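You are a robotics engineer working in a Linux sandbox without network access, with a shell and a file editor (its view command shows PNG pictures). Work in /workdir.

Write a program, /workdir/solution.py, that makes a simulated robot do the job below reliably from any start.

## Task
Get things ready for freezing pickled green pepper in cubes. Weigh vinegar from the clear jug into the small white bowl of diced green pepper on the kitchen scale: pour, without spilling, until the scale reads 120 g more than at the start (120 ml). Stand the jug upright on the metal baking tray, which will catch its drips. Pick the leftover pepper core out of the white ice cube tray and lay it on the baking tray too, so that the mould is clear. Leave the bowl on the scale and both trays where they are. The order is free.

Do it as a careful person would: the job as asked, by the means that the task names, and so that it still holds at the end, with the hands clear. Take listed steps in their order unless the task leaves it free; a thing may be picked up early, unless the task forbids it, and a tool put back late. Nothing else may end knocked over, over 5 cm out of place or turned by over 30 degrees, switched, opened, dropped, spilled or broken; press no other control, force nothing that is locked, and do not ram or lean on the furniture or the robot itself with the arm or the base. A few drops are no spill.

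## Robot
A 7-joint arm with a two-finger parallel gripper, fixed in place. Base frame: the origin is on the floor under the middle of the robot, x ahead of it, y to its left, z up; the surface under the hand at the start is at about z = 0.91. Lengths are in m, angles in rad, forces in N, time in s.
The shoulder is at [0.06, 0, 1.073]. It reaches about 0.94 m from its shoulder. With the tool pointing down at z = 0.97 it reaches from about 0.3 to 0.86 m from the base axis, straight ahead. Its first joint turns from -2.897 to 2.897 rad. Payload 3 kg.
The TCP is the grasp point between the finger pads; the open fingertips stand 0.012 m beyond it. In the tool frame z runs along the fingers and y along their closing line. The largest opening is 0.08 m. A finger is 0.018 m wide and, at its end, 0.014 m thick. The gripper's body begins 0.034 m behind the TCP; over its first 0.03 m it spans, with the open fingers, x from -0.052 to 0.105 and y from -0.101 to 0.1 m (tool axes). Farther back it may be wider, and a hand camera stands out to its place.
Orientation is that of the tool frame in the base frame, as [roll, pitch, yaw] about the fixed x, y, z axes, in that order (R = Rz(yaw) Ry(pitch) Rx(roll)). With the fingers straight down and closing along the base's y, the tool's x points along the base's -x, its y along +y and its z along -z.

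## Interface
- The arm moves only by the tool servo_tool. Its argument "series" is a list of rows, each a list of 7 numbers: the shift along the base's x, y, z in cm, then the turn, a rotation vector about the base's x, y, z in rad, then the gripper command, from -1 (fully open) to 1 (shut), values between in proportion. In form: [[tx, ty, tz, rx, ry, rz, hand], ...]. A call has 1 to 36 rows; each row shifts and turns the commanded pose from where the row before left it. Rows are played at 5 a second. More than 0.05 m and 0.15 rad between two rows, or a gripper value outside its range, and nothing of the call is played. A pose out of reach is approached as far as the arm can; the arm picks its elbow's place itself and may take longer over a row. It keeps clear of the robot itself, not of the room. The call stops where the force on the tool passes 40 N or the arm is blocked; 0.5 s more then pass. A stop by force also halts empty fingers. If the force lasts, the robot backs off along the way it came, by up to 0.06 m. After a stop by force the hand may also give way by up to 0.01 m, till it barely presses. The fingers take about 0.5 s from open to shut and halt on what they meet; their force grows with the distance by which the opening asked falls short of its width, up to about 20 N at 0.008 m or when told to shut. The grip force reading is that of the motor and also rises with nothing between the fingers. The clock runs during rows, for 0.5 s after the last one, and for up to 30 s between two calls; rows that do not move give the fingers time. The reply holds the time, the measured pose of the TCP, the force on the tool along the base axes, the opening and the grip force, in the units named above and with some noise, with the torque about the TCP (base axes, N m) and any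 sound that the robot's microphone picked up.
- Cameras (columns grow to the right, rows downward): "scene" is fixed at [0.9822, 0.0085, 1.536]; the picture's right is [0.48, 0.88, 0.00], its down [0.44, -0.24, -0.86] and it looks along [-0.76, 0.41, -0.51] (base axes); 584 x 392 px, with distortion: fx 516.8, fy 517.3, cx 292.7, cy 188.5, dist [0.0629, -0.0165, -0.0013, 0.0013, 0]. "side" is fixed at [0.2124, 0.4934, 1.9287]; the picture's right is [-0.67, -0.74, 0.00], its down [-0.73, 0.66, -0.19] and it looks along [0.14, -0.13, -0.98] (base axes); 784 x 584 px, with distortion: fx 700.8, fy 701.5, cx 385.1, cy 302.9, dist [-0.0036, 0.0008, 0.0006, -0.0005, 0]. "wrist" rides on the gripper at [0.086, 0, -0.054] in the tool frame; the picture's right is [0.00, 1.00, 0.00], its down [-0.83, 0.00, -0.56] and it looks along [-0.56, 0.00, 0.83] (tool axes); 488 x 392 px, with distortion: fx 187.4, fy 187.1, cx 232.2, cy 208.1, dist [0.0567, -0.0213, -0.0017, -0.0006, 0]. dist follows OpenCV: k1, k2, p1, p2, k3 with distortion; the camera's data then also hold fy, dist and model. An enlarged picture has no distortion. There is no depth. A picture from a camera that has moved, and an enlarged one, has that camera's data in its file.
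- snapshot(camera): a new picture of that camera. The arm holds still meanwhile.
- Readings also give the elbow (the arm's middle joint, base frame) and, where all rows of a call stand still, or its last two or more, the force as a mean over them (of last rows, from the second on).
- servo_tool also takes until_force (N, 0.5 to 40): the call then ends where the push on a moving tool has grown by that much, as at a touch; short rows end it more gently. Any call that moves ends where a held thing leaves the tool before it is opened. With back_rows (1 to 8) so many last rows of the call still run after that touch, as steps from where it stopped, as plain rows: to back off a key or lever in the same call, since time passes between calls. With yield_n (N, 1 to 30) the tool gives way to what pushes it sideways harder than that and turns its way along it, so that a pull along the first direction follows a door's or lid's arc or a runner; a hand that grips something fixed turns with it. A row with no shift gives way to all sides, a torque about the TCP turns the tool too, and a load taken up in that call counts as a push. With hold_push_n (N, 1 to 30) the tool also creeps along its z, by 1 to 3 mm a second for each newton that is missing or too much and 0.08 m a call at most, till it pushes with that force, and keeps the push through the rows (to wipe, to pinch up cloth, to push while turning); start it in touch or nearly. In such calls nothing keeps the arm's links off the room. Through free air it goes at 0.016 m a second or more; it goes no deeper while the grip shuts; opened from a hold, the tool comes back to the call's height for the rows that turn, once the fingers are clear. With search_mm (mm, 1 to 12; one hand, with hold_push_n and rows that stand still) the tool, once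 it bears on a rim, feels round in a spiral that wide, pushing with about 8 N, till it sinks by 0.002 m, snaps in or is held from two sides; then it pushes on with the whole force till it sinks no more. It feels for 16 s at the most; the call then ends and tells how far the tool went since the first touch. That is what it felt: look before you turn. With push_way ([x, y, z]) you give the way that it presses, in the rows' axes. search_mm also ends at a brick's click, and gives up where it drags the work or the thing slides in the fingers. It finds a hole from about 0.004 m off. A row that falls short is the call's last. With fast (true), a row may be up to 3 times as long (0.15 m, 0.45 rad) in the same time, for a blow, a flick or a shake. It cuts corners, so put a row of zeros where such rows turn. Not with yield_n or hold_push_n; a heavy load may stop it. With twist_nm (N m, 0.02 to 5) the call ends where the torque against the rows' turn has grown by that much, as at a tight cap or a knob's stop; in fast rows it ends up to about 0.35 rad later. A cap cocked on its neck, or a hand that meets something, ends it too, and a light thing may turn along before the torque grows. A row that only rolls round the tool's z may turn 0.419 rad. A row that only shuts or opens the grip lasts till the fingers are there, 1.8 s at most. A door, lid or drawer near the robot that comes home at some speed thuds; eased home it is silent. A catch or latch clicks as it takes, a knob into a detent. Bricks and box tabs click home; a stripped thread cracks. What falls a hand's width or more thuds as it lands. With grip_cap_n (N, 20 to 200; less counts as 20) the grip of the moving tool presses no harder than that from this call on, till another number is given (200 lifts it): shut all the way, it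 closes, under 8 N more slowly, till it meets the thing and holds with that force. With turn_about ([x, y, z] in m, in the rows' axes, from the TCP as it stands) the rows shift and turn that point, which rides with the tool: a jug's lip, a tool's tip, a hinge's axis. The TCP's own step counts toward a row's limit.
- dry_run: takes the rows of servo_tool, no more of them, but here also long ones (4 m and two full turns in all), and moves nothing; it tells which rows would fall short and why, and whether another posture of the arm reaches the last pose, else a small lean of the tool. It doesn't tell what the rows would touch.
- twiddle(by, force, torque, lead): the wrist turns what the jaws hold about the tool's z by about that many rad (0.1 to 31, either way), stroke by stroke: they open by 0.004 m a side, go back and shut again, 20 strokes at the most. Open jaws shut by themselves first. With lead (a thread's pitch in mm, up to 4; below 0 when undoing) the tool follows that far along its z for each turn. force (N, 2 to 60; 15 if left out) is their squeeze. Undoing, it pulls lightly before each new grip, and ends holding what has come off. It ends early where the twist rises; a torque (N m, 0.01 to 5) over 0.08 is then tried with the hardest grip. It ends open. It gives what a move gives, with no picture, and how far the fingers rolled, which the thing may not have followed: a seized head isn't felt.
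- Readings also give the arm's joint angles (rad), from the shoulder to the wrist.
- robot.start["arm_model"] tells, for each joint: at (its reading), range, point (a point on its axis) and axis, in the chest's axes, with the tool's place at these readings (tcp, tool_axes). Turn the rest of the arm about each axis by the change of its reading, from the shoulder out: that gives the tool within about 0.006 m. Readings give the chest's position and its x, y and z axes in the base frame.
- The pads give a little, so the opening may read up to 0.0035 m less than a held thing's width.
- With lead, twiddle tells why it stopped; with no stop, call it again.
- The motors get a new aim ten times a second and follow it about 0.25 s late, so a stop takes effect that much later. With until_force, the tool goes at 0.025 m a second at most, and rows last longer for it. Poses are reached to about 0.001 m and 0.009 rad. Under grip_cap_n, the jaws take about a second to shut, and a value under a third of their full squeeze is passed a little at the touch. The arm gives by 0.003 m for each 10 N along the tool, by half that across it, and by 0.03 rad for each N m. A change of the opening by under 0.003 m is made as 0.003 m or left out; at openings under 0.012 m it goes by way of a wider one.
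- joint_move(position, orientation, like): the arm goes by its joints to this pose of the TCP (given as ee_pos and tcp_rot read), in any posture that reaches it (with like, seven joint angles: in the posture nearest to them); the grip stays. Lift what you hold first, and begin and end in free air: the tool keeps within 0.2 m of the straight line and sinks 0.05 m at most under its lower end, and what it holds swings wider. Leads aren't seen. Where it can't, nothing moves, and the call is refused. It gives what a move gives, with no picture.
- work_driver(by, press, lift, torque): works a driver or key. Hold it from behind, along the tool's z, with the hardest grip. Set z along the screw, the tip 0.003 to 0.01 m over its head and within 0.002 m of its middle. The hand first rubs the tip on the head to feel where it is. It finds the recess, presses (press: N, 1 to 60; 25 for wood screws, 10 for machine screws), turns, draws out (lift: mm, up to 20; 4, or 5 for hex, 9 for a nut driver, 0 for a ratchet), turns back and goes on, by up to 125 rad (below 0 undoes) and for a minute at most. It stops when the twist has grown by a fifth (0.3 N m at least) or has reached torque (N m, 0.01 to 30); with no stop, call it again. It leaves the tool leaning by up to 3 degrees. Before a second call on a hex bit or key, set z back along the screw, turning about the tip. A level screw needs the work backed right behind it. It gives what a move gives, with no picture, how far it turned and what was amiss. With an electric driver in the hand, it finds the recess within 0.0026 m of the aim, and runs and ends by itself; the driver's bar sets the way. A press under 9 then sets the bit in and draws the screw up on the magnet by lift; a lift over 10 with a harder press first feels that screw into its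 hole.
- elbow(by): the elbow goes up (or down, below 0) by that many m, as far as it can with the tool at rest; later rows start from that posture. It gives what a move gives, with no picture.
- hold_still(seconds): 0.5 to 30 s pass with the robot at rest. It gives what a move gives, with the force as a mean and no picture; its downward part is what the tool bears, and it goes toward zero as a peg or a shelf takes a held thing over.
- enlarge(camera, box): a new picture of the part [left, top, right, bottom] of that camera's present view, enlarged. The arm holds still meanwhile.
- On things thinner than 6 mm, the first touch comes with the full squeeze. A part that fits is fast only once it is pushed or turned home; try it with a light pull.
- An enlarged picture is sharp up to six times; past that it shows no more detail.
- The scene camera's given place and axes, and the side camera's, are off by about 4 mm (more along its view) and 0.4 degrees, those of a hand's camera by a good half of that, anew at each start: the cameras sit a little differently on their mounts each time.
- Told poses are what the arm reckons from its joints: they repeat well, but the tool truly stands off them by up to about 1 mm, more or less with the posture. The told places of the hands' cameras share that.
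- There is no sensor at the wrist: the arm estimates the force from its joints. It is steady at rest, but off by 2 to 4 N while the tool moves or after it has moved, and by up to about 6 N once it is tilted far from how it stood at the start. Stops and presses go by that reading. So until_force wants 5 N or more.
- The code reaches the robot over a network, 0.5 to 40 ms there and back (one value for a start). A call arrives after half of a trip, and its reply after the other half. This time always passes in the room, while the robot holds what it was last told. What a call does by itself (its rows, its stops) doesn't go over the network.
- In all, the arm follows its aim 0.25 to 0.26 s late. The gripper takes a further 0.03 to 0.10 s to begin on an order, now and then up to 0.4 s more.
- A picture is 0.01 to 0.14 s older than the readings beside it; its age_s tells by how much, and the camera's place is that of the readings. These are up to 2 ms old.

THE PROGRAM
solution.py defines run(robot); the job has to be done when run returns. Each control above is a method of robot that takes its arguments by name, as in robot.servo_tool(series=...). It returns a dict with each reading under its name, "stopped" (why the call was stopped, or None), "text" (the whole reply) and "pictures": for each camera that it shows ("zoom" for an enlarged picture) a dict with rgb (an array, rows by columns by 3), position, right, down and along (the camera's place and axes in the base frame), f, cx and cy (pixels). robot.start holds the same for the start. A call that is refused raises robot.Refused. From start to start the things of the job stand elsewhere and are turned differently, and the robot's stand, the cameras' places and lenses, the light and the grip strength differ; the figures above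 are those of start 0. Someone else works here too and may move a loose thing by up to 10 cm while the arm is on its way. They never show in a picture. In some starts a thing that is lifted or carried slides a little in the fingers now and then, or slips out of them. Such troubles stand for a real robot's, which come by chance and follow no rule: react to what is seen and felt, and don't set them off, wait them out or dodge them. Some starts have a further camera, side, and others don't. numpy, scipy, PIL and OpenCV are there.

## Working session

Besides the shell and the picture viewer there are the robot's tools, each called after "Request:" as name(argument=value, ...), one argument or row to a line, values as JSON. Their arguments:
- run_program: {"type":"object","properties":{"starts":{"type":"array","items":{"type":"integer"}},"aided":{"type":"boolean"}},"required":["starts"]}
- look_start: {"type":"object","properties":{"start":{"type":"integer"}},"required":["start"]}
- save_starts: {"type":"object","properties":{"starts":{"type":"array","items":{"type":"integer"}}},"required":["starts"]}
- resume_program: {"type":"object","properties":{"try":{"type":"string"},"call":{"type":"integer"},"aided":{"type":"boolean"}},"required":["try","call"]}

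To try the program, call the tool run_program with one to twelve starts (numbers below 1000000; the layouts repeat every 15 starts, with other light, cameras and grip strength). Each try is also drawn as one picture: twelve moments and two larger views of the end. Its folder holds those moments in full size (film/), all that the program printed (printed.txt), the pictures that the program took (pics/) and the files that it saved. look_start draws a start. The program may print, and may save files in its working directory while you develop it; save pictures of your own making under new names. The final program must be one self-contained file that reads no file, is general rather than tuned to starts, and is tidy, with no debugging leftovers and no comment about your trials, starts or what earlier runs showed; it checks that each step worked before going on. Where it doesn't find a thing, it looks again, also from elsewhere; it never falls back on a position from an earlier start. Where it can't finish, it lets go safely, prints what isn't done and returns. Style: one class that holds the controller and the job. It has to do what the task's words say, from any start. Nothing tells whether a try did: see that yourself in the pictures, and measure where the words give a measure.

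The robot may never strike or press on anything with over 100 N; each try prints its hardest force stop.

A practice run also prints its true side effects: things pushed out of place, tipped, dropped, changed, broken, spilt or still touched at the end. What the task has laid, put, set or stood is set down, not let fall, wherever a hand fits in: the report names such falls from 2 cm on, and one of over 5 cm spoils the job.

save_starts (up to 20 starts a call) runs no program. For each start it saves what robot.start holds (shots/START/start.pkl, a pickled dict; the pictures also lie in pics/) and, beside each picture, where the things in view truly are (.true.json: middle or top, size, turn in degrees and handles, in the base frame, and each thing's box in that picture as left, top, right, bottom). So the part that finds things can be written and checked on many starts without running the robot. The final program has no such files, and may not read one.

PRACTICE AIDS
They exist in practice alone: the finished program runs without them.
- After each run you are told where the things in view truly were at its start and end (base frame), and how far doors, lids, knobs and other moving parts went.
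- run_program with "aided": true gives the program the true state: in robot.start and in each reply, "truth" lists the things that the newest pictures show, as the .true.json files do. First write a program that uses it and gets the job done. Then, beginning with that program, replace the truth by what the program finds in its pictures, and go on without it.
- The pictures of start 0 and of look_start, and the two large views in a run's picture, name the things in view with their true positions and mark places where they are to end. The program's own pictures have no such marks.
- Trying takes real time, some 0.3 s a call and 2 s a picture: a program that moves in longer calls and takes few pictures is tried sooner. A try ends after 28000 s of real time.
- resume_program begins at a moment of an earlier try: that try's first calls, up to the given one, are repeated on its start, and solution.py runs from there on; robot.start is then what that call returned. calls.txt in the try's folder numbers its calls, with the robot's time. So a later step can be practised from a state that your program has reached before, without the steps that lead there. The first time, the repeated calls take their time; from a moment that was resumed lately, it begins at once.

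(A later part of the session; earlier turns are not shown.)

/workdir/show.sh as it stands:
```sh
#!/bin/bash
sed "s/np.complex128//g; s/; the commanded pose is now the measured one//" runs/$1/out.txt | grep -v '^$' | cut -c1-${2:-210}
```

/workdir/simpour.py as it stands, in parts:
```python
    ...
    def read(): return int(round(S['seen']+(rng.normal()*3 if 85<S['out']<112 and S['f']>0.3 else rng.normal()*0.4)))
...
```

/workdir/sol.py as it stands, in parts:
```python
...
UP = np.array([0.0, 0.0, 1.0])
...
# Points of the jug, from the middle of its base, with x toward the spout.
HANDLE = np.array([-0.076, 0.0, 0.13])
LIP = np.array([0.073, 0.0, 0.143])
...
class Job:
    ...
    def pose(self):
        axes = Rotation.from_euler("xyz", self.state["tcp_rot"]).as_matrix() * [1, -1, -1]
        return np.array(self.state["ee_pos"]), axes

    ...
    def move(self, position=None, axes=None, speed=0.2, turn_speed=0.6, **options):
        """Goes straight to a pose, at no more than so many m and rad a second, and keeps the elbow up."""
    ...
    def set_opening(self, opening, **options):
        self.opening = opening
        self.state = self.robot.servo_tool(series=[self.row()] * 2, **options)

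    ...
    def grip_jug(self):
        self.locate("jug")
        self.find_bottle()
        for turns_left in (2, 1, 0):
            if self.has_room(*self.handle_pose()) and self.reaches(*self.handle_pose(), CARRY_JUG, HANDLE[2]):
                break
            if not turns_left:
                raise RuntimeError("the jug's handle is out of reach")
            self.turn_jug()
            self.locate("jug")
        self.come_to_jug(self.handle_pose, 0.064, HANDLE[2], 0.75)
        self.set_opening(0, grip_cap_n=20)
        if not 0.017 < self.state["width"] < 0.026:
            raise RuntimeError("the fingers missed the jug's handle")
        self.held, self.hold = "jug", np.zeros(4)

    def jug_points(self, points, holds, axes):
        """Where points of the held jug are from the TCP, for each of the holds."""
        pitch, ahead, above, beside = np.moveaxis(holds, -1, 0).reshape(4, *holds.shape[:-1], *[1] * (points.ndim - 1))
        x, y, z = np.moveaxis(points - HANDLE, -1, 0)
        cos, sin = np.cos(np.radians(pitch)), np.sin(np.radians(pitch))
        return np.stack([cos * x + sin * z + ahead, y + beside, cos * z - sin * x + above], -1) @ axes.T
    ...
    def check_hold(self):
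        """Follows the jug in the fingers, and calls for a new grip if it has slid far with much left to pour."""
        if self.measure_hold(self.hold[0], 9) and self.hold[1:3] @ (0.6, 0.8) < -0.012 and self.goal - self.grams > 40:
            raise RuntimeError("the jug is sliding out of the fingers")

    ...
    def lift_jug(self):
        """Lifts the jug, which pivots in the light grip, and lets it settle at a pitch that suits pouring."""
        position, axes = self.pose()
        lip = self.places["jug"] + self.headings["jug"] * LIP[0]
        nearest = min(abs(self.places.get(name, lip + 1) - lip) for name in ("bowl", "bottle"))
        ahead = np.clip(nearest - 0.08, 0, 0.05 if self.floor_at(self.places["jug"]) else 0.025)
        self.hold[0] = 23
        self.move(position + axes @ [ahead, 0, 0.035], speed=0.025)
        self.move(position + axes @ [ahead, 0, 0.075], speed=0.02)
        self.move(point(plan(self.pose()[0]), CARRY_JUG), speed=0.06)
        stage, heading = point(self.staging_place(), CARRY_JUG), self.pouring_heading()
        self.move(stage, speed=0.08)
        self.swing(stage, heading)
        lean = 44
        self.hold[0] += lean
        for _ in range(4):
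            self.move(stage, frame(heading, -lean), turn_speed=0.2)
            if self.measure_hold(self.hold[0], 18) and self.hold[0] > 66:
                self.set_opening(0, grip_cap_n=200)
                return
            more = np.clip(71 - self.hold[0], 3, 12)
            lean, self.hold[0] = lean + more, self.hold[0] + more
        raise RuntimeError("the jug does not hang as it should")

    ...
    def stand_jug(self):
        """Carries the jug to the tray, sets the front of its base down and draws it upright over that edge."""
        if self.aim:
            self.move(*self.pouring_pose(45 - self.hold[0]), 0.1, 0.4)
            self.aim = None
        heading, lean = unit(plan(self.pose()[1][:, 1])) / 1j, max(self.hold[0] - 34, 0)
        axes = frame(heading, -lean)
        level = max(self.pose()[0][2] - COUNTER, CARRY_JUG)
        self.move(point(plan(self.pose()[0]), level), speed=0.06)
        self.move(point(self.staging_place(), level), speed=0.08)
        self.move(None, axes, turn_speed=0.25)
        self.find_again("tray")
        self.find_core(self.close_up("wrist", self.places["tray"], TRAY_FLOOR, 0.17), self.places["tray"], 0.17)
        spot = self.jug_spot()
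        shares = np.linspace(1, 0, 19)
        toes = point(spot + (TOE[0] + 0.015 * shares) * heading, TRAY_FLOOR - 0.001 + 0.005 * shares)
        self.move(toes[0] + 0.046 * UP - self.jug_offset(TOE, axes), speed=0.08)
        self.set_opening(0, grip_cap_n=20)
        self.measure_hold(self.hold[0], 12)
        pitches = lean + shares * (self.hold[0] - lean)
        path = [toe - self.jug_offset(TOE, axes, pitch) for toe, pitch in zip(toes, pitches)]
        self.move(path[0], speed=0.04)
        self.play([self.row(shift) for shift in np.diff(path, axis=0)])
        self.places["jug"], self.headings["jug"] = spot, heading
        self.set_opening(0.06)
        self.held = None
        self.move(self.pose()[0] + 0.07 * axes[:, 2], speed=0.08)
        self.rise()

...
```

```bash
cd /workdir && for s in 13 15 1; do echo == $s; ./show.sh 025_start$s 200 | sed -n '/grip_jug/,$p'; done
```

```text
== 13
[39 42s] grip_jug p [0.3871, 0.4692, 1.1896] w 0.0798 g 0.2 F [-0.5, -0.5, -0.4]
[42 45s]  match jug 0.12 [(0.79, 1, 0), (0.79, 1, 0), (0.23, 119, 95)]
[45 45s]  bottle (0.078-0.347j)
[49 52s]  match jug 0.012 [(0.6, 3, 0)]
[52 54s]  share 1.0 true local (-73.8-3.2j)
[54 57s] lift_jug p [0.5461, 0.2616, 1.0397] w 0.022 g 20.9 F [-1.3, 0.1, -0.1]
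[61 76s]  hold True exp 67.0 got [68.3, -2.3, -3.0, -1.8] true [66.1, -5.6, -3.6, -0.5] slide 3.8 6.2 w 0.022
[62 77s] come_to_bowl p [0.5224, 0.2846, 1.1416] w 0.022 g 21.2 F [-4.3, -2.3, -6.2]
[63 77s]  match bowl 0.12 [(0.81, 3, 0), (0.26, 37, 0), (0.25, 36, 0)]
[66 83s]  hold True exp 68.3 got [69.0, -1.9, -4.9, -1.8] true [66.4, -6.9, -4.1, 0.1] slide 5.0 7.4 w 0.022
[67 83s]  match bowl 0.12 [(0.71, 2, 0), (0.19, 105, 0), (0.17, 37, 0)]
[68 84s] pour_portion p [0.5266, 0.4466, 1.1609] w 0.022 g 21.2 F [-1.2, -2.7, -4.4]
52.0:69 54.0:69 56.0:69 58.0:69 60.0:69 62.0:69 64.0:74 64.9:86 [85 90s]  hold True exp 69.0 got [68.2, -2.6, -6.4, -1.9] true [66.7, -5.7, -3.9, -0.2] slide 6.7 6.6 w 0.022
64.4:99 64.5:107 64.6:113 64.8:119 65.1:123 65.5:127 66.0:131 66.5:135 [102 96s]  hold True exp 68.2 got [67.1, -4.5, -8.6, -1.9] true [66.1, -6.9, -3.6, -0.4] slide 9.6 7.0 w 0.022
66.0:143 66.5:146 67.1:155 67.2:166 
[111 100s] settle p [0.5074, 0.4667, 1.1707] w 0.022 g 20.9 F [-2.2, -0.3, -4.8]
62.2:181 62.2:168 62.2:172 62.2:172 [120 104s]  hold True exp 67.1 got [66.6, -5.3, -9.4, -1.5] true [66.4, -5.9, -3.6, -0.3] slide 10.7 6.4 w 0.022
[121 105s] pour_portion p [0.501, 0.4742, 1.1722] w 0.022 g 20.7 F [0.9, -1.2, -3.4]
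66.0:175 66.2:184 65.8:186 
[128 108s] settle p [0.5087, 0.4654, 1.1713] w 0.022 g 21.0 F [-1.3, -0.2, -3.9]
60.8:187 60.8:187 [133 110s]  hold True exp 66.6 got [67.0, -4.9, -9.0, -1.3] true [66.1, -6.2, -4.3, -0.5] slide 10.1 7.2 w 0.022
[134 112s] pour_portion p [0.5025, 0.4728, 1.1712] w 0.022 g 21.1 F [-0.6, -0.2, -4.1]
65.5:190 
[137 114s] settle p [0.5096, 0.4642, 1.1687] w 0.022 g 21.8 F [-1.4, -2.0, -4.0]
60.5:190 60.5:190 
[141 116s] stand_jug p [0.5096, 0.4642, 1.1697] w 0.022 g 20.7 F [-1.5, -1.1, -2.7]
[145 122s]  match tray 0.12 [(0.59, 4, 0), (0.59, 4, 0), (0.21, 71, 0)]
[146 122s]  core ((3+1j), 8) ([0.337, 0.244, 0.931], -141.0, 1) True
[149 126s]  hold True exp 67.0 got [67.2, -4.1, -4.5, -1.6] true [66.2, -6.1, -3.4, 0.3] slide 6.1 6.4 w 0.022
[154 137s] jug_is_on_tray p [0.5042, 0.0487, 1.1897] w 0.06 g 0.0 F [-1.0, 0.2, -2.1]
[157 140s]  match jug 0.12 [(0.57, 0, 1), (0.57, 0, 1), (0.26, 32, 9)]
[158 140s]  match tray 0.12 [(0.81, 1, 0), (0.81, 1, 0), (0.41, 20, 0)]
The scale reads 121 g more than at the start.
cpu 15.311959507 clock 140.4 calls 158 qmin [0.24, -0.62, -0.39, 1.51, -0.15, 0.65, -3.22] qmax [1.22, 0.21, 0.12, 2.8, 0.74, 1.65, 1.84]
== 15
[37 41s] grip_jug p [0.3393, 0.5694, 1.1897] w 0.0794 g 0.1 F [-1.4, -0.7, 0.6]
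[39 43s]  match jug 0.12 [(0.66, 3, -1), (0.66, 3, -1), (0.19, 162, -31)]
[42 43s]  bottle (0.071-0.354j)
[47 51s]  match jug 0.012 [(0.71, 2, 0)]
[50 53s]  share 1.0 true local (-74.2-0.7j)
[52 57s] lift_jug p [0.5297, 0.3604, 1.0395] w 0.022 g 18.0 F [-0.7, 0.5, 1.1]
[59 76s]  hold True exp 67.0 got [70.5, -3.0, -5.3, -2.8] true [68.7, -5.6, -6.3, 0.3] slide 6.0 8.4 w 0.022
[60 77s] come_to_bowl p [0.5139, 0.3955, 1.1421] w 0.022 g 22.8 F [0.1, -1.3, -3.8]
[61 77s]  match bowl 0.12 [(0.84, 5, 0), (0.24, 39, 0), (0.15, 53, 0)]
[64 83s]  hold True exp 70.5 got [71.1, -3.8, -5.3, -2.0] true [69.5, -4.9, -6.1, 1.6] slide 6.5 7.8 w 0.022
[65 83s]  match bowl 0.12 [(0.7, 5, 0), (0.16, 29, 0), (0.14, 63, 0)]
[66 84s] pour_portion p [0.4926, 0.5516, 1.1632] w 0.022 g 22.7 F [0.0, -0.2, -5.0]
52.0:69 54.0:69 56.0:69 58.0:69 60.0:69 62.0:71 63.0:78 63.8:91 [83 91s]  hold True exp 71.1 got [71.8, -2.3, -6.4, -2.0] true [69.8, -4.5, -5.7, 0.8] slide 6.5 7.2 w 0.022
64.5:109 64.6:114 64.9:118 65.3:123 65.8:129 66.3:134 66.8:138 67.3:144 [100 98s]  hold True exp 71.8 got [70.5, -3.8, -6.0, -2.0] true [70.2, -3.0, -6.4, 0.8] slide 7.1 6.9 w 0.022
66.5:159 66.4:162 
[105 101s] settle p [0.474, 0.5662, 1.1683] w 0.022 g 23.1 F [-0.7, 1.3, -3.6]
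61.4:174 61.4:174 [110 103s]  hold True exp 70.5 got [71.3, -2.3, -7.5, -2.0] true [69.5, -4.2, -6.6, 1.5] slide 7.4 7.8 w 0.022
[111 104s] pour_portion p [0.4675, 0.5729, 1.171] w 0.022 g 23.4 F [-0.1, 0.8, -3.5]
66.5:179 66.5:181 66.5:181 66.5:181 66.7:182 66.8:182 66.9:182 67.1:183 67.2:183 67.3:184 67.4:184 67.5:185 67.6:186 67.7:187 67.7:187 67.8:188 
[144 117s] settle p [0.4734, 0.5672, 1.1695] w 0.022 g 23.0 F [0.1, 1.6, -3.3]
62.8:190 62.8:190 
[148 120s] stand_jug p [0.473, 0.5673, 1.1698] w 0.022 g 22.8 F [0.3, 2.2, -2.6]
[152 125s]  match tray 0.12 [(0.65, 11, 0), (0.42, 4, 0), (0.3, 10, 5)]
[153 125s]  core ((1+2j), 2) ([0.38, 0.327, 0.931], -141.0, 1) True
[156 131s]  hold True exp 71.3 got [70.0, -5.3, -5.6, -2.8] true [70.0, -5.0, -6.2, 0.7] slide 7.7 8.0 w 0.022
[161 142s] jug_is_on_tray p [0.357, 0.1517, 1.1903] w 0.0598 g 0.0 F [0.8, -0.3, -0.8]
[164 145s]  match jug 0.12 [(0.42, 4, 0), (0.42, 4, 0), (0.26, 54, -142)]
[165 145s]  match tray 0.12 [(0.82, 5, 0), (0.81, 5, 0), (0.33, 57, 0)]
The scale reads 121 g more than at the start.
cpu 14.940130448 clock 145.4 calls 165 qmin [0.26, -0.74, -0.13, 1.24, -0.04, 0.66, -3.17] qmax [1.07, 0.38, 0.35, 2.68, 0.73, 1.64, 1.8]
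== 1
[37 42s] grip_jug p [0.3342, 0.4908, 1.1901] w 0.0799 g 0.1 F [1.1, 0.3, -0.3]
[39 44s]  match jug 0.12 [(0.75, 3, 1), (0.75, 3, 1), (0.28, 150, -179)]
[42 44s]  bottle (0.088-0.374j)
[46 50s]  match jug 0.012 [(0.7, 2, 0)]
[49 52s]  share 1.0 true local (-73.3+0.4j)
[51 56s] lift_jug p [0.5956, 0.2905, 1.0407] w 0.022 g 20.4 F [1.0, -1.6, 2.5]
[58 70s]  hold True exp 67.0 got [65.7, -3.0, -3.4, 0.4] true [66.0, -4.8, -3.7, -0.7] slide 4.5 5.8 w 0.022
[60 71s]  hold True exp 71.0 got [69.1, -3.4, -6.4, 1.9] true [69.0, -5.7, -3.7, -0.0] slide 7.1 6.4 w 0.022
[61 72s] come_to_bowl p [0.4895, 0.3103, 1.1418] w 0.022 g 39.7 F [1.4, -0.1, -6.0]
[62 72s]  match bowl 0.12 [(0.87, 0, 0), (0.3, 35, 0), (0.17, 64, 0)]
[65 78s]  hold True exp 69.1 got [72.2, 0.4, -3.4, 0.6] true [70.2, -6.3, -4.2, -0.0] slide 2.5 7.1 w 0.022
[66 78s]  match bowl 0.12 [(0.76, 1, 0), (0.19, 43, 0), (0.18, 45, 0)]
[67 79s] pour_portion p [0.4817, 0.4699, 1.1588] w 0.022 g 40.4 F [1.8, -0.3, -5.9]
52.0:69 54.0:69 56.0:69 58.0:69 60.0:69 62.0:69 64.0:75 64.8:89 [84 86s]  hold True exp 72.2 got [71.4, -0.8, -4.5, 0.5] true [70.2, -6.4, -3.2, -0.3] slide 4.1 6.4 w 0.022
64.2:103 64.2:112 64.2:117 64.5:122 64.8:126 65.3:128 66.0:132 66.7:140 [101 92s]  hold True exp 71.4 got [71.0, -1.1, -5.3, 0.5] true [70.2, -6.2, -3.3, -0.1] slide 4.9 6.4 w 0.022
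66.8:149 67.1:161 
[106 95s] settle p [0.4624, 0.4878, 1.1665] w 0.022 g 39.8 F [1.4, 0.3, -3.9]
62.1:160 62.1:171 62.1:171 [113 98s]  hold True exp 71.0 got [71.4, -0.4, -4.5, 0.9] true [70.5, -5.8, -4.0, -0.7] slide 3.8 6.7 w 0.022
[114 99s] pour_portion p [0.456, 0.4939, 1.1682] w 0.022 g 40.1 F [1.5, 0.4, -4.4]
66.9:175 67.1:178 67.1:180 67.0:181 67.0:182 67.1:182 67.2:183 67.2:184 67.3:184 67.4:185 67.5:187 67.5:189 
[139 110s] settle p [0.4623, 0.488, 1.1663] w 0.022 g 39.8 F [0.9, 1.4, -2.7]
62.5:190 62.5:190 
[143 112s] stand_jug p [0.4621, 0.4882, 1.1661] w 0.022 g 40.3 F [1.2, 1.0, -2.8]
[147 118s]  match tray 0.12 [(0.55, 3, 0), (0.55, 3, 0), (0.3, 14, -1)]
[148 118s]  core ((8-2j), 9) ([0.284, 0.27, 0.931], -143.0, 1) True
[151 122s]  hold True exp 71.4 got [70.4, -2.3, -3.0, 0.4] true [70.2, -5.7, -4.0, -0.6] slide 3.8 6.7 w 0.022
[156 133s] jug_is_on_tray p [0.4775, 0.0994, 1.19] w 0.0598 g 0.0 F [0.9, 0.4, -1.0]
[159 136s]  match jug 0.12 [(0.62, 2, 1), (0.62, 2, 1), (0.21, 163, 60)]
[160 136s]  match tray 0.12 [(0.82, 2, -1), (0.82, 2, -1), (0.37, 14, -1)]
The scale reads 121 g more than at the start.
cpu 15.420246292 clock 136.4 calls 160 qmin [0.73, -0.68, -0.74, 1.51, -0.25, 0.65, -0.17] qmax [1.29, 0.23, 0.1, 2.86, 0.81, 1.66, 1.75]
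```

```bash
cd /workdir
python3 - <<'E'
s=open('sol.py').read()
def rep(a,b,n=1):
    global s
    assert s.count(a)==n,(s.count(a),a)
    s=s.replace(a,b)
rep('HANDLE = np.array([-0.076, 0.0, 0.13])','HANDLE = np.array([-0.077, 0.0, 0.127])')
rep('''        self.set_opening(0, grip_cap_n=20)
        if not 0.017 < self.state["width"] < 0.026:
            raise RuntimeError("the fingers missed the jug's handle")
        self.held, self.hold = "jug", np.zeros(4)
''','''        self.set_opening(0, grip_cap_n=20)
        if self.state["width"] < 0.017:
            # The fingers have met under the top of the handle.
            self.set_opening(0.05)
            self.move(self.pose()[0] + 0.005 * UP)
            self.set_opening(0, grip_cap_n=20)
        if not 0.017 < self.state["width"] < 0.026:
            raise RuntimeError("the fingers missed the jug's handle")
        self.held = "jug"
''')
rep('self.hold[0] = 23\n','self.hold = np.array([23, -0.005, -0.004, 0])\n')
rep('< -0.012 and','< -0.017 and')
rep('max(self.hold[0] - 34, 0)','max(self.hold[0] - 40, 0)')
open('sol.py','w').write(s)
E
cat sol.py aid.py > solution.py
```

```text
(no output)
```

Request:
run_program(
  starts=[12,14,18,10,39,54,59,19],
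  aided=true,
)

```text
start 12: the program ran to its end; ended at 146 s after 165 calls; force stops 0; side effects: none; picture: runs/026_start12/film.png
truly, at the start (base frame, m): measuring jug middle [0.677, 0.342, 0.982], turned -161.0 degrees; small white bowl middle [0.477, 0.633, 0.961], turned 135.0 degrees; tray top [0.431, 0.18, 0.914], turned -124.0 degrees; red pepper core middle [0.203, 0.47, 0.958], turned -140.0 degrees; baking tray middle [0.431, 0.18, 0.919], turned -124.0 degrees; dish soap flip lid middle [0.788, 0.435, 1.129], turned to -0.0 degrees (shut 0.0, open 150.0)
truly, at the end (base frame, m): measuring jug middle [0.412, 0.118, 0.986], turned -51.0 degrees; small white bowl middle [0.477, 0.633, 0.961], turned 135.0 degrees; tray top [0.431, 0.18, 0.914], turned -124.0 degrees; red pepper core middle [0.481, 0.253, 0.931], turned -140.0 degrees; baking tray middle [0.431, 0.18, 0.919], turned -124.0 degrees; kitchen scale tare button middle [0.441, 0.519, 0.929], slid to -0.0 (shut 0.0, open 0.002); ice cube tray middle [0.223, 0.463, 0.926], turned -135.0 degrees; dish soap flip lid middle [0.788, 0.435, 1.129], turned to -0.0 degrees (shut 0.0, open 150.0)
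truly, parts that move: dish soap flip lid turns from 0 (shut) to 150 (open) degrees: -0 at the start, -0 to -0 on the way, -0 at the end; kitchen scale tare button slides from 0 (shut) to 2 (open) mm: -0 at the start, -0 to -0 on the way, -0 at the end; tap spout turns from 0 (shut) to 60 (open) degrees: 0 at the start, 0 to 0 on the way, 0 at the end
The scale reads 120 g more than at the start.

start 14: the program ran to its end; ended at 158 s after 170 calls; force stops 0; side effects: none; picture: runs/026_start14/film.png
truly, at the start (base frame, m): measuring jug middle [0.278, 0.71, 0.982], turned 80.0 degrees; small white bowl middle [0.09, 0.778, 0.961], turned 180.0 degrees; tray top [0.3, 0.458, 0.914], turned 180.0 degrees; red pepper core middle [0.012, 0.469, 0.958], turned -95.0 degrees; ice cube tray middle [0.03, 0.478, 0.926], turned -90.0 degrees
truly, at the end (base frame, m): measuring jug middle [0.377, 0.459, 0.986], turned -20.0 degrees; small white bowl middle [0.09, 0.778, 0.961], turned 180.0 degrees; tray top [0.3, 0.458, 0.914], turned 180.0 degrees; red pepper core middle [0.219, 0.461, 0.931], turned -94.0 degrees; baking tray middle [0.3, 0.458, 0.919], turned 180.0 degrees; kitchen scale tare button middle [0.145, 0.672, 0.929], slid to -0.0 (shut 0.0, open 0.002); dish soap flip lid middle [0.45, 0.857, 1.129], turned to -0.0 degrees (shut 0.0, open 150.0); ice cube tray middle [0.031, 0.478, 0.926], turned -90.0 degrees; dish soap middle [0.45, 0.858, 1.016], turned 0.0 degrees
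truly, parts that move: kitchen scale tare button slides from 0 (shut) to 2 (open) mm: -0 at the start, -0 to -0 on the way, -0 at the end; dish soap flip lid turns from 0 (shut) to 150 (open) degrees: -0 at the start, -0 to -0 on the way, -0 at the end
  ELBOW servo_tool 48 [0.757, 0.543, 0.621, 1.307, -0.309, 1.384, -2.503] [0.3102, 0.6517, 1.1094]
  ELBOW elbow 49 [0.93, 0.494, 0.372, 1.311, -0.176, 1.365, -2.571] [0.3101, 0.6517, 1.1103]
The scale reads 119 g more than at the start.

start 18: the program ran to its end; ended at 144 s after 140 calls; force stops 0; side effects: jug tipped; spilled 248 ml or g; something was spilt; picture: runs/026_start18/film.png
truly, at the start (base frame, m): measuring jug middle [0.575, 0.439, 0.982], turned 137.0 degrees; small white bowl middle [0.421, 0.654, 0.961], turned 135.0 degrees; tray top [0.315, 0.318, 0.914], turned 53.0 degrees; red pepper core middle [0.147, 0.491, 0.958], turned -140.0 degrees; baking tray middle [0.315, 0.318, 0.919], turned 53.0 degrees; dish soap flip lid middle [0.732, 0.456, 1.129], turned to -0.0 degrees (shut 0.0, open 150.0); kitchen scale tare button middle [0.385, 0.54, 0.929], slid to -0.0 (shut 0.0, open 0.002); dish soap middle [0.732, 0.456, 1.016], turned -45.0 degrees
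truly, at the end (base frame, m): measuring jug middle [0.628, 0.442, 0.961], turned -159.0 degrees; small white bowl middle [0.407, 0.664, 0.961], turned 130.0 degrees; tray top [0.311, 0.313, 0.914], turned 52.0 degrees; red pepper core middle [0.364, 0.383, 0.931], turned -142.0 degrees; kitchen scale tare button middle [0.385, 0.54, 0.929], slid to -0.0 (shut 0.0, open 0.002); green pepper chunk middle [0.402, 0.631, 0.935], turned -100.0 degrees; green pepper chunk middle [0.377, 0.652, 0.935], turned -156.0 degrees; green pepper chunk middle [0.431, 0.642, 0.935], turned -42.0 degrees; green pepper chunk middle [0.383, 0.681, 0.935], turned 145.0 degrees; kitchen scale middle [0.407, 0.64, 0.919], turned -45.0 degrees; green pepper chunk middle [0.434, 0.675, 0.935], turned 17.0 degrees; ice cube tray middle [0.166, 0.484, 0.926], turned -135.0 degrees; baking tray middle [0.311, 0.313, 0.919], turned 52.0 degrees; dish soap flip lid middle [0.733, 0.455, 1.129], turned to -0.0 degrees (shut 0.0, open 150.0); top sink unit drawer middle [0.351, 0.393, 0.788], slid to 0.0 (shut 0.0, open 0.475)
truly, parts that move: dish soap flip lid turns from 0 (shut) to 150 (open) degrees: -0 at the start, -0 to -0 on the way, -0 at the end; kitchen scale tare button slides from 0 (shut) to 2 (open) mm: -0 at the start, -0 to -0 on the way, -0 at the end; top sink unit drawer slides from 0 (shut) to 475 (open) mm: 0 at the start, 0 to 0 on the way, 0 at the end; freezer door turns from 0 (shut) to 112 (open) degrees: 0 at the start, 0 to 0 on the way, 0 at the end; second sink unit drawer slides from 0 (shut) to 475 (open) mm: 0 at the start, 0 to 0 on the way, 0 at the end; tap spout turns from 0 (shut) to 60 (open) degrees: 0 at the start, 0 to 0 on the way, 0 at the end; tap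 lever turns from 0 (shut) to 40 (open) degrees: -0 at the start, -0 to -0 on the way, -0 at the end
[65 68s] TROUBLE RuntimeError('the jug has moved') come_to_jug ['weigh_vinegar', 'f', 'grip_jug', 'come_to_jug']
[121 128s] TROUBLE RuntimeError('stopped in row 3: the held thing left the tool; the commanded pose is now the measured one') play ['weigh_vinegar', 'f', 'lift_jug', 'move', 'play']
  MOVED tray 122 [0.315, 0.318, 0.914] [0.311, 0.313, 0.914]
  MOVED baking tray 122 [0.315, 0.318, 0.919] [0.311, 0.313, 0.919]
  MOVED small white bowl 123 [0.421, 0.654, 0.961] [0.407, 0.664, 0.961]
[127 134s] TROUBLE RuntimeError('no camera shows the scale') find_again ['weigh_vinegar', 'find_again']
[131 136s] TROUBLE RuntimeError('no camera shows the scale') find_again ['weigh_vinegar', 'find_again']
[135 139s] TROUBLE RuntimeError('no camera shows the scale') find_again ['weigh_vinegar', 'find_again']
[139 142s] TROUBLE RuntimeError('no camera shows the scale') find_again ['weigh_vinegar', 'find_again']
Not done: weighing the vinegar and standing the jug on the baking tray (no camera shows the scale).
The scale reads 0 g more than at the start.

start 10: the program ran to its end; ended at 162 s after 168 calls; force stops 0; side effects: none; picture: runs/026_start10/film.png
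truly, at the start (base frame, m): measuring jug middle [0.688, -0.112, 0.982], turned 5.0 degrees; small white bowl middle [0.732, 0.11, 0.961], turned 90.0 degrees; tray top [0.398, -0.179, 0.914], turned -10.0 degrees; red pepper core middle [0.423, 0.188, 0.958], turned 175.0 degrees; baking tray middle [0.398, -0.179, 0.919], turned -10.0 degrees; kitchen scale tare button middle [0.626, 0.055, 0.929], slid to -0.0 (shut 0.0, open 0.002); dish soap flip lid middle [0.812, -0.25, 1.129], turned to -0.0 degrees (shut 0.0, open 150.0); ice cube tray middle [0.432, 0.17, 0.926], turned -180.0 degrees
truly, at the end (base frame, m): measuring jug middle [0.335, -0.178, 0.986], turned -100.0 degrees; small white bowl middle [0.732, 0.11, 0.961], turned 90.0 degrees; tray top [0.398, -0.179, 0.914], turned -10.0 degrees; red pepper core middle [0.479, -0.195, 0.931], turned 175.0 degrees; baking tray middle [0.398, -0.179, 0.919], turned -10.0 degrees; kitchen scale tare button middle [0.626, 0.055, 0.929], slid to -0.0 (shut 0.0, open 0.002); ice cube tray middle [0.432, 0.17, 0.926], turned -180.0 degrees; dish soap flip lid middle [0.812, -0.25, 1.129], turned to -0.0 degrees (shut 0.0, open 150.0); top sink unit drawer middle [0.526, 0.03, 0.788], slid to 0.0 (shut 0.0, open 0.475); kitchen scale middle [0.712, 0.11, 0.919], turned -90.0 degrees; dish soap middle [0.812, -0.25, 1.016], turned -90.0 degrees; green pepper chunk middle [0.752, 0.106, 0.935], turned -30.0 degrees
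truly, parts that move: kitchen scale tare button slides from 0 (shut) to 2 (open) mm: -0 at the start, -0 to -0 on the way, -0 at the end; dish soap flip lid turns from 0 (shut) to 150 (open) degrees: -0 at the start, -0 to -0 on the way, -0 at the end; top sink unit drawer slides from 0 (shut) to 475 (open) mm: 0 at the start, 0 to 0 on the way, 0 at the end; second sink unit drawer slides from 0 (shut) to 475 (open) mm: 0 at the start, 0 to 0 on the way, 0 at the end; tap spout turns from 0 (shut) to 60 (open) degrees: 0 at the start, 0 to 0 on the way, 0 at the end
The scale reads 119 g more than at the start.

start 39: the program ran to its end; ended at 150 s after 154 calls; force stops 0; side effects: none; picture: runs/026_start39/film.png
truly, at the start (base frame, m): measuring jug middle [0.318, -0.564, 0.982], turned 47.0 degrees; small white bowl middle [0.601, -0.403, 0.961], turned 45.0 degrees; tray top [0.164, -0.301, 0.914], turned 60.0 degrees; red pepper core middle [0.438, -0.129, 0.958], turned 130.0 degrees; ice cube tray middle [0.431, -0.148, 0.926], turned 135.0 degrees; freezer door middle [0.62, 0.269, 1.265], turned to 0.0 degrees (shut 0.0, open 112.0)
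truly, at the end (base frame, m): measuring jug middle [0.184, -0.262, 0.986], turned -144.0 degrees; small white bowl middle [0.601, -0.403, 0.961], turned 45.0 degrees; tray top [0.164, -0.301, 0.914], turned 60.0 degrees; red pepper core middle [0.122, -0.381, 0.931], turned 136.0 degrees; baking tray middle [0.164, -0.301, 0.919], turned 60.0 degrees; kitchen scale tare button middle [0.487, -0.367, 0.929], slid to -0.0 (shut 0.0, open 0.002); ice cube tray middle [0.431, -0.149, 0.926], turned 135.0 degrees; green pepper chunk middle [0.567, -0.39, 0.935], turned 177.0 degrees; dish soap flip lid middle [0.403, -0.714, 1.129], turned to -0.0 degrees (shut 0.0, open 150.0); green pepper chunk middle [0.585, -0.401, 0.935], turned -130.0 degrees; green pepper chunk middle [0.595, -0.382, 0.935], turned 122.0 degrees; kitchen scale middle [0.587, -0.389, 0.919], turned -135.0 degrees; green pepper chunk middle [0.607, -0.418, 0.935], turned -81.0 degrees; green pepper chunk middle [0.629, -0.379, 0.935], turned 65.0 degrees; dish soap middle [0.403, -0.714, 1.016], turned -135.0 degrees
truly, parts that move: freezer door turns from 0 (shut) to 112 (open) degrees: 0 at the start, 0 to 0 on the way, 0 at the end; kitchen scale tare button slides from 0 (shut) to 2 (open) mm: -0 at the start, -0 to -0 on the way, -0 at the end; top sink unit drawer slides from 0 (shut) to 475 (open) mm: 0 at the start, 0 to 0 on the way, 0 at the end; dish soap flip lid turns from 0 (shut) to 150 (open) degrees: -0 at the start, -0 to -0 on the way, -0 at the end; second sink unit drawer slides from 0 (shut) to 475 (open) mm: 0 at the start, 0 to 0 on the way, 0 at the end; tap spout turns from 0 (shut) to 60 (open) degrees: 0 at the start, 0 to 0 on the way, 0 at the end
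  ELBOW servo_tool 23 [-0.712, -0.473, -0.733, 2.7, -0.414, 0.852, -0.113] [0.1185, -0.3779, 0.9777]
  ELBOW elbow 24 [-1.185, -0.374, -0.243, 2.716, -0.12, 0.798, -0.333] [0.1184, -0.3778, 0.9779]
The scale reads 119 g more than at the start.

start 54: the program ran to its end; ended at 147 s after 160 calls; force stops 0; side effects: none; picture: runs/026_start54/film.png
truly, at the start (base frame, m): measuring jug middle [0.318, -0.564, 0.982], turned 47.0 degrees; small white bowl middle [0.601, -0.403, 0.961], turned 45.0 degrees; tray top [0.164, -0.301, 0.914], turned 60.0 degrees; red pepper core middle [0.438, -0.129, 0.958], turned 130.0 degrees; freezer door middle [0.62, 0.269, 1.265], turned to 0.0 degrees (shut 0.0, open 112.0); ice cube tray middle [0.431, -0.148, 0.926], turned 135.0 degrees
truly, at the end (base frame, m): measuring jug middle [0.177, -0.261, 0.986], turned -146.0 degrees; small white bowl middle [0.601, -0.403, 0.961], turned 45.0 degrees; tray top [0.164, -0.301, 0.914], turned 60.0 degrees; red pepper core middle [0.123, -0.376, 0.931], turned 130.0 degrees; baking tray middle [0.164, -0.301, 0.919], turned 60.0 degrees; kitchen scale tare button middle [0.487, -0.367, 0.929], slid to -0.0 (shut 0.0, open 0.002); ice cube tray middle [0.431, -0.149, 0.926], turned 135.0 degrees; dish soap flip lid middle [0.403, -0.714, 1.129], turned to -0.0 degrees (shut 0.0, open 150.0); top sink unit drawer middle [0.358, -0.315, 0.788], slid to 0.0 (shut 0.0, open 0.475); green pepper chunk middle [0.589, -0.417, 0.935], turned -110.0 degrees; kitchen scale middle [0.587, -0.389, 0.919], turned -135.0 degrees; green pepper chunk middle [0.614, -0.388, 0.935], turned 62.0 degrees; green pepper chunk middle [0.611, -0.414, 0.935],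 turned -87.0 degrees; dish soap middle [0.403, -0.714, 1.016], turned -135.0 degrees
truly, parts that move: freezer door turns from 0 (shut) to 112 (open) degrees: 0 at the start, 0 to 0 on the way, 0 at the end; kitchen scale tare button slides from 0 (shut) to 2 (open) mm: -0 at the start, -0 to -0 on the way, -0 at the end; top sink unit drawer slides from 0 (shut) to 475 (open) mm: 0 at the start, 0 to 0 on the way, 0 at the end; dish soap flip lid turns from 0 (shut) to 150 (open) degrees: -0 at the start, -0 to -0 on the way, -0 at the end; second sink unit drawer slides from 0 (shut) to 475 (open) mm: 0 at the start, 0 to 0 on the way, 0 at the end; tap spout turns from 0 (shut) to 60 (open) degrees: 0 at the start, 0 to 0 on the way, 0 at the end
  ELBOW servo_tool 24 [-0.712, -0.475, -0.723, 2.705, -0.414, 0.855, -0.099] [0.1223, -0.3752, 0.9777]
  ELBOW elbow 25 [-1.234, -0.374, -0.178, 2.719, -0.093, 0.799, -0.34] [0.1227, -0.3751, 0.9781]
The scale reads 119 g more than at the start.

start 59: the program ran to its end; ended at 166 s after 188 calls; force stops 0; side effects: none; picture: runs/026_start59/film.png
truly, at the start (base frame, m): measuring jug middle [0.278, 0.71, 0.982], turned 80.0 degrees; small white bowl middle [0.09, 0.778, 0.961], turned 180.0 degrees; tray top [0.3, 0.458, 0.914], turned 180.0 degrees; red pepper core middle [0.012, 0.469, 0.958], turned -95.0 degrees; ice cube tray middle [0.03, 0.478, 0.926], turned -90.0 degrees; freezer door middle [-0.428, 0.398, 1.265], turned to 0.0 degrees (shut 0.0, open 112.0)
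truly, at the end (base frame, m): measuring jug middle [0.366, 0.452, 0.986], turned -20.0 degrees; small white bowl middle [0.09, 0.778, 0.961], turned 180.0 degrees; tray top [0.3, 0.458, 0.914], turned 180.0 degrees; red pepper core middle [0.216, 0.452, 0.931], turned -98.0 degrees; baking tray middle [0.3, 0.458, 0.919], turned 180.0 degrees; kitchen scale tare button middle [0.145, 0.672, 0.929], slid to -0.0 (shut 0.0, open 0.002); dish soap flip lid middle [0.45, 0.857, 1.129], turned to -0.0 degrees (shut 0.0, open 150.0); ice cube tray middle [0.03, 0.478, 0.926], turned -90.0 degrees
truly, parts that move: freezer door turns from 0 (shut) to 112 (open) degrees: 0 at the start, 0 to 0 on the way, 0 at the end; kitchen scale tare button slides from 0 (shut) to 2 (open) mm: -0 at the start, -0 to -0 on the way, -0 at the end; top sink unit drawer slides from 0 (shut) to 475 (open) mm: 0 at the start, 0 to 0 on the way, 0 at the end; second sink unit drawer slides from 0 (shut) to 475 (open) mm: 0 at the start, 0 to 0 on the way, 0 at the end; dish soap flip lid turns from 0 (shut) to 150 (open) degrees: -0 at the start, -0 to -0 on the way, -0 at the end
  ELBOW servo_tool 52 [0.75, 0.562, 0.641, 1.283, -0.33, 1.405, -2.515] [0.312, 0.653, 1.1097]
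  ELBOW elbow 53 [0.927, 0.511, 0.38, 1.29, -0.187, 1.379, -2.587] [0.3117, 0.6533, 1.1092]
The scale reads 121 g more than at the start.

start 19: the program ran to its end; ended at 171 s after 182 calls; force stops 0; side effects: none; picture: runs/026_start19/film.png
truly, at the start (base frame, m): measuring jug middle [0.606, 0.324, 0.982], turned -81.0 degrees; small white bowl middle [0.429, 0.584, 0.961], turned 135.0 degrees; tray top [0.363, 0.153, 0.914], turned -44.0 degrees; red pepper core middle [0.154, 0.421, 0.958], turned -140.0 degrees; dish soap flip lid middle [0.739, 0.386, 1.129], turned to -0.0 degrees (shut 0.0, open 150.0); baking tray middle [0.363, 0.153, 0.919], turned -44.0 degrees; kitchen scale tare button middle [0.392, 0.47, 0.929], slid to -0.0 (shut 0.0, open 0.002); dish soap middle [0.74, 0.386, 1.016], turned -45.0 degrees
truly, at the end (base frame, m): measuring jug middle [0.327, 0.187, 0.986], turned -51.0 degrees; small white bowl middle [0.429, 0.584, 0.961], turned 135.0 degrees; tray top [0.363, 0.153, 0.914], turned -44.0 degrees; red pepper core middle [0.425, 0.092, 0.931], turned -144.0 degrees; baking tray middle [0.363, 0.153, 0.919], turned -44.0 degrees; kitchen scale tare button middle [0.392, 0.47, 0.929], slid to -0.0 (shut 0.0, open 0.002); ice cube tray middle [0.174, 0.415, 0.926], turned -135.0 degrees; dish soap flip lid middle [0.739, 0.386, 1.129], turned to -0.0 degrees (shut 0.0, open 150.0); green pepper chunk middle [0.428, 0.565, 0.935], turned -97.0 degrees; green pepper chunk middle [0.399, 0.572, 0.935], turned -148.0 degrees; kitchen scale middle [0.414, 0.57, 0.919], turned -45.0 degrees; green pepper chunk middle [0.438, 0.585, 0.935], turned 4.0 degrees; green pepper chunk middle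 [0.417, 0.596, 0.935], turned 153.0 degrees; dish soap middle [0.74, 0.386, 1.016], turned -45.0 degrees; green pepper chunk middle [0.454, 0.607, 0.935], turned 31.0 degrees
truly, parts that move: dish soap flip lid turns from 0 (shut) to 150 (open) degrees: -0 at the start, -0 to -0 on the way, -0 at the end; kitchen scale tare button slides from 0 (shut) to 2 (open) mm: -0 at the start, -0 to -0 on the way, -0 at the end; tap spout turns from 0 (shut) to 60 (open) degrees: 0 at the start, 0 to 0 on the way, 0 at the end
The scale reads 123 g more than at the start.
```

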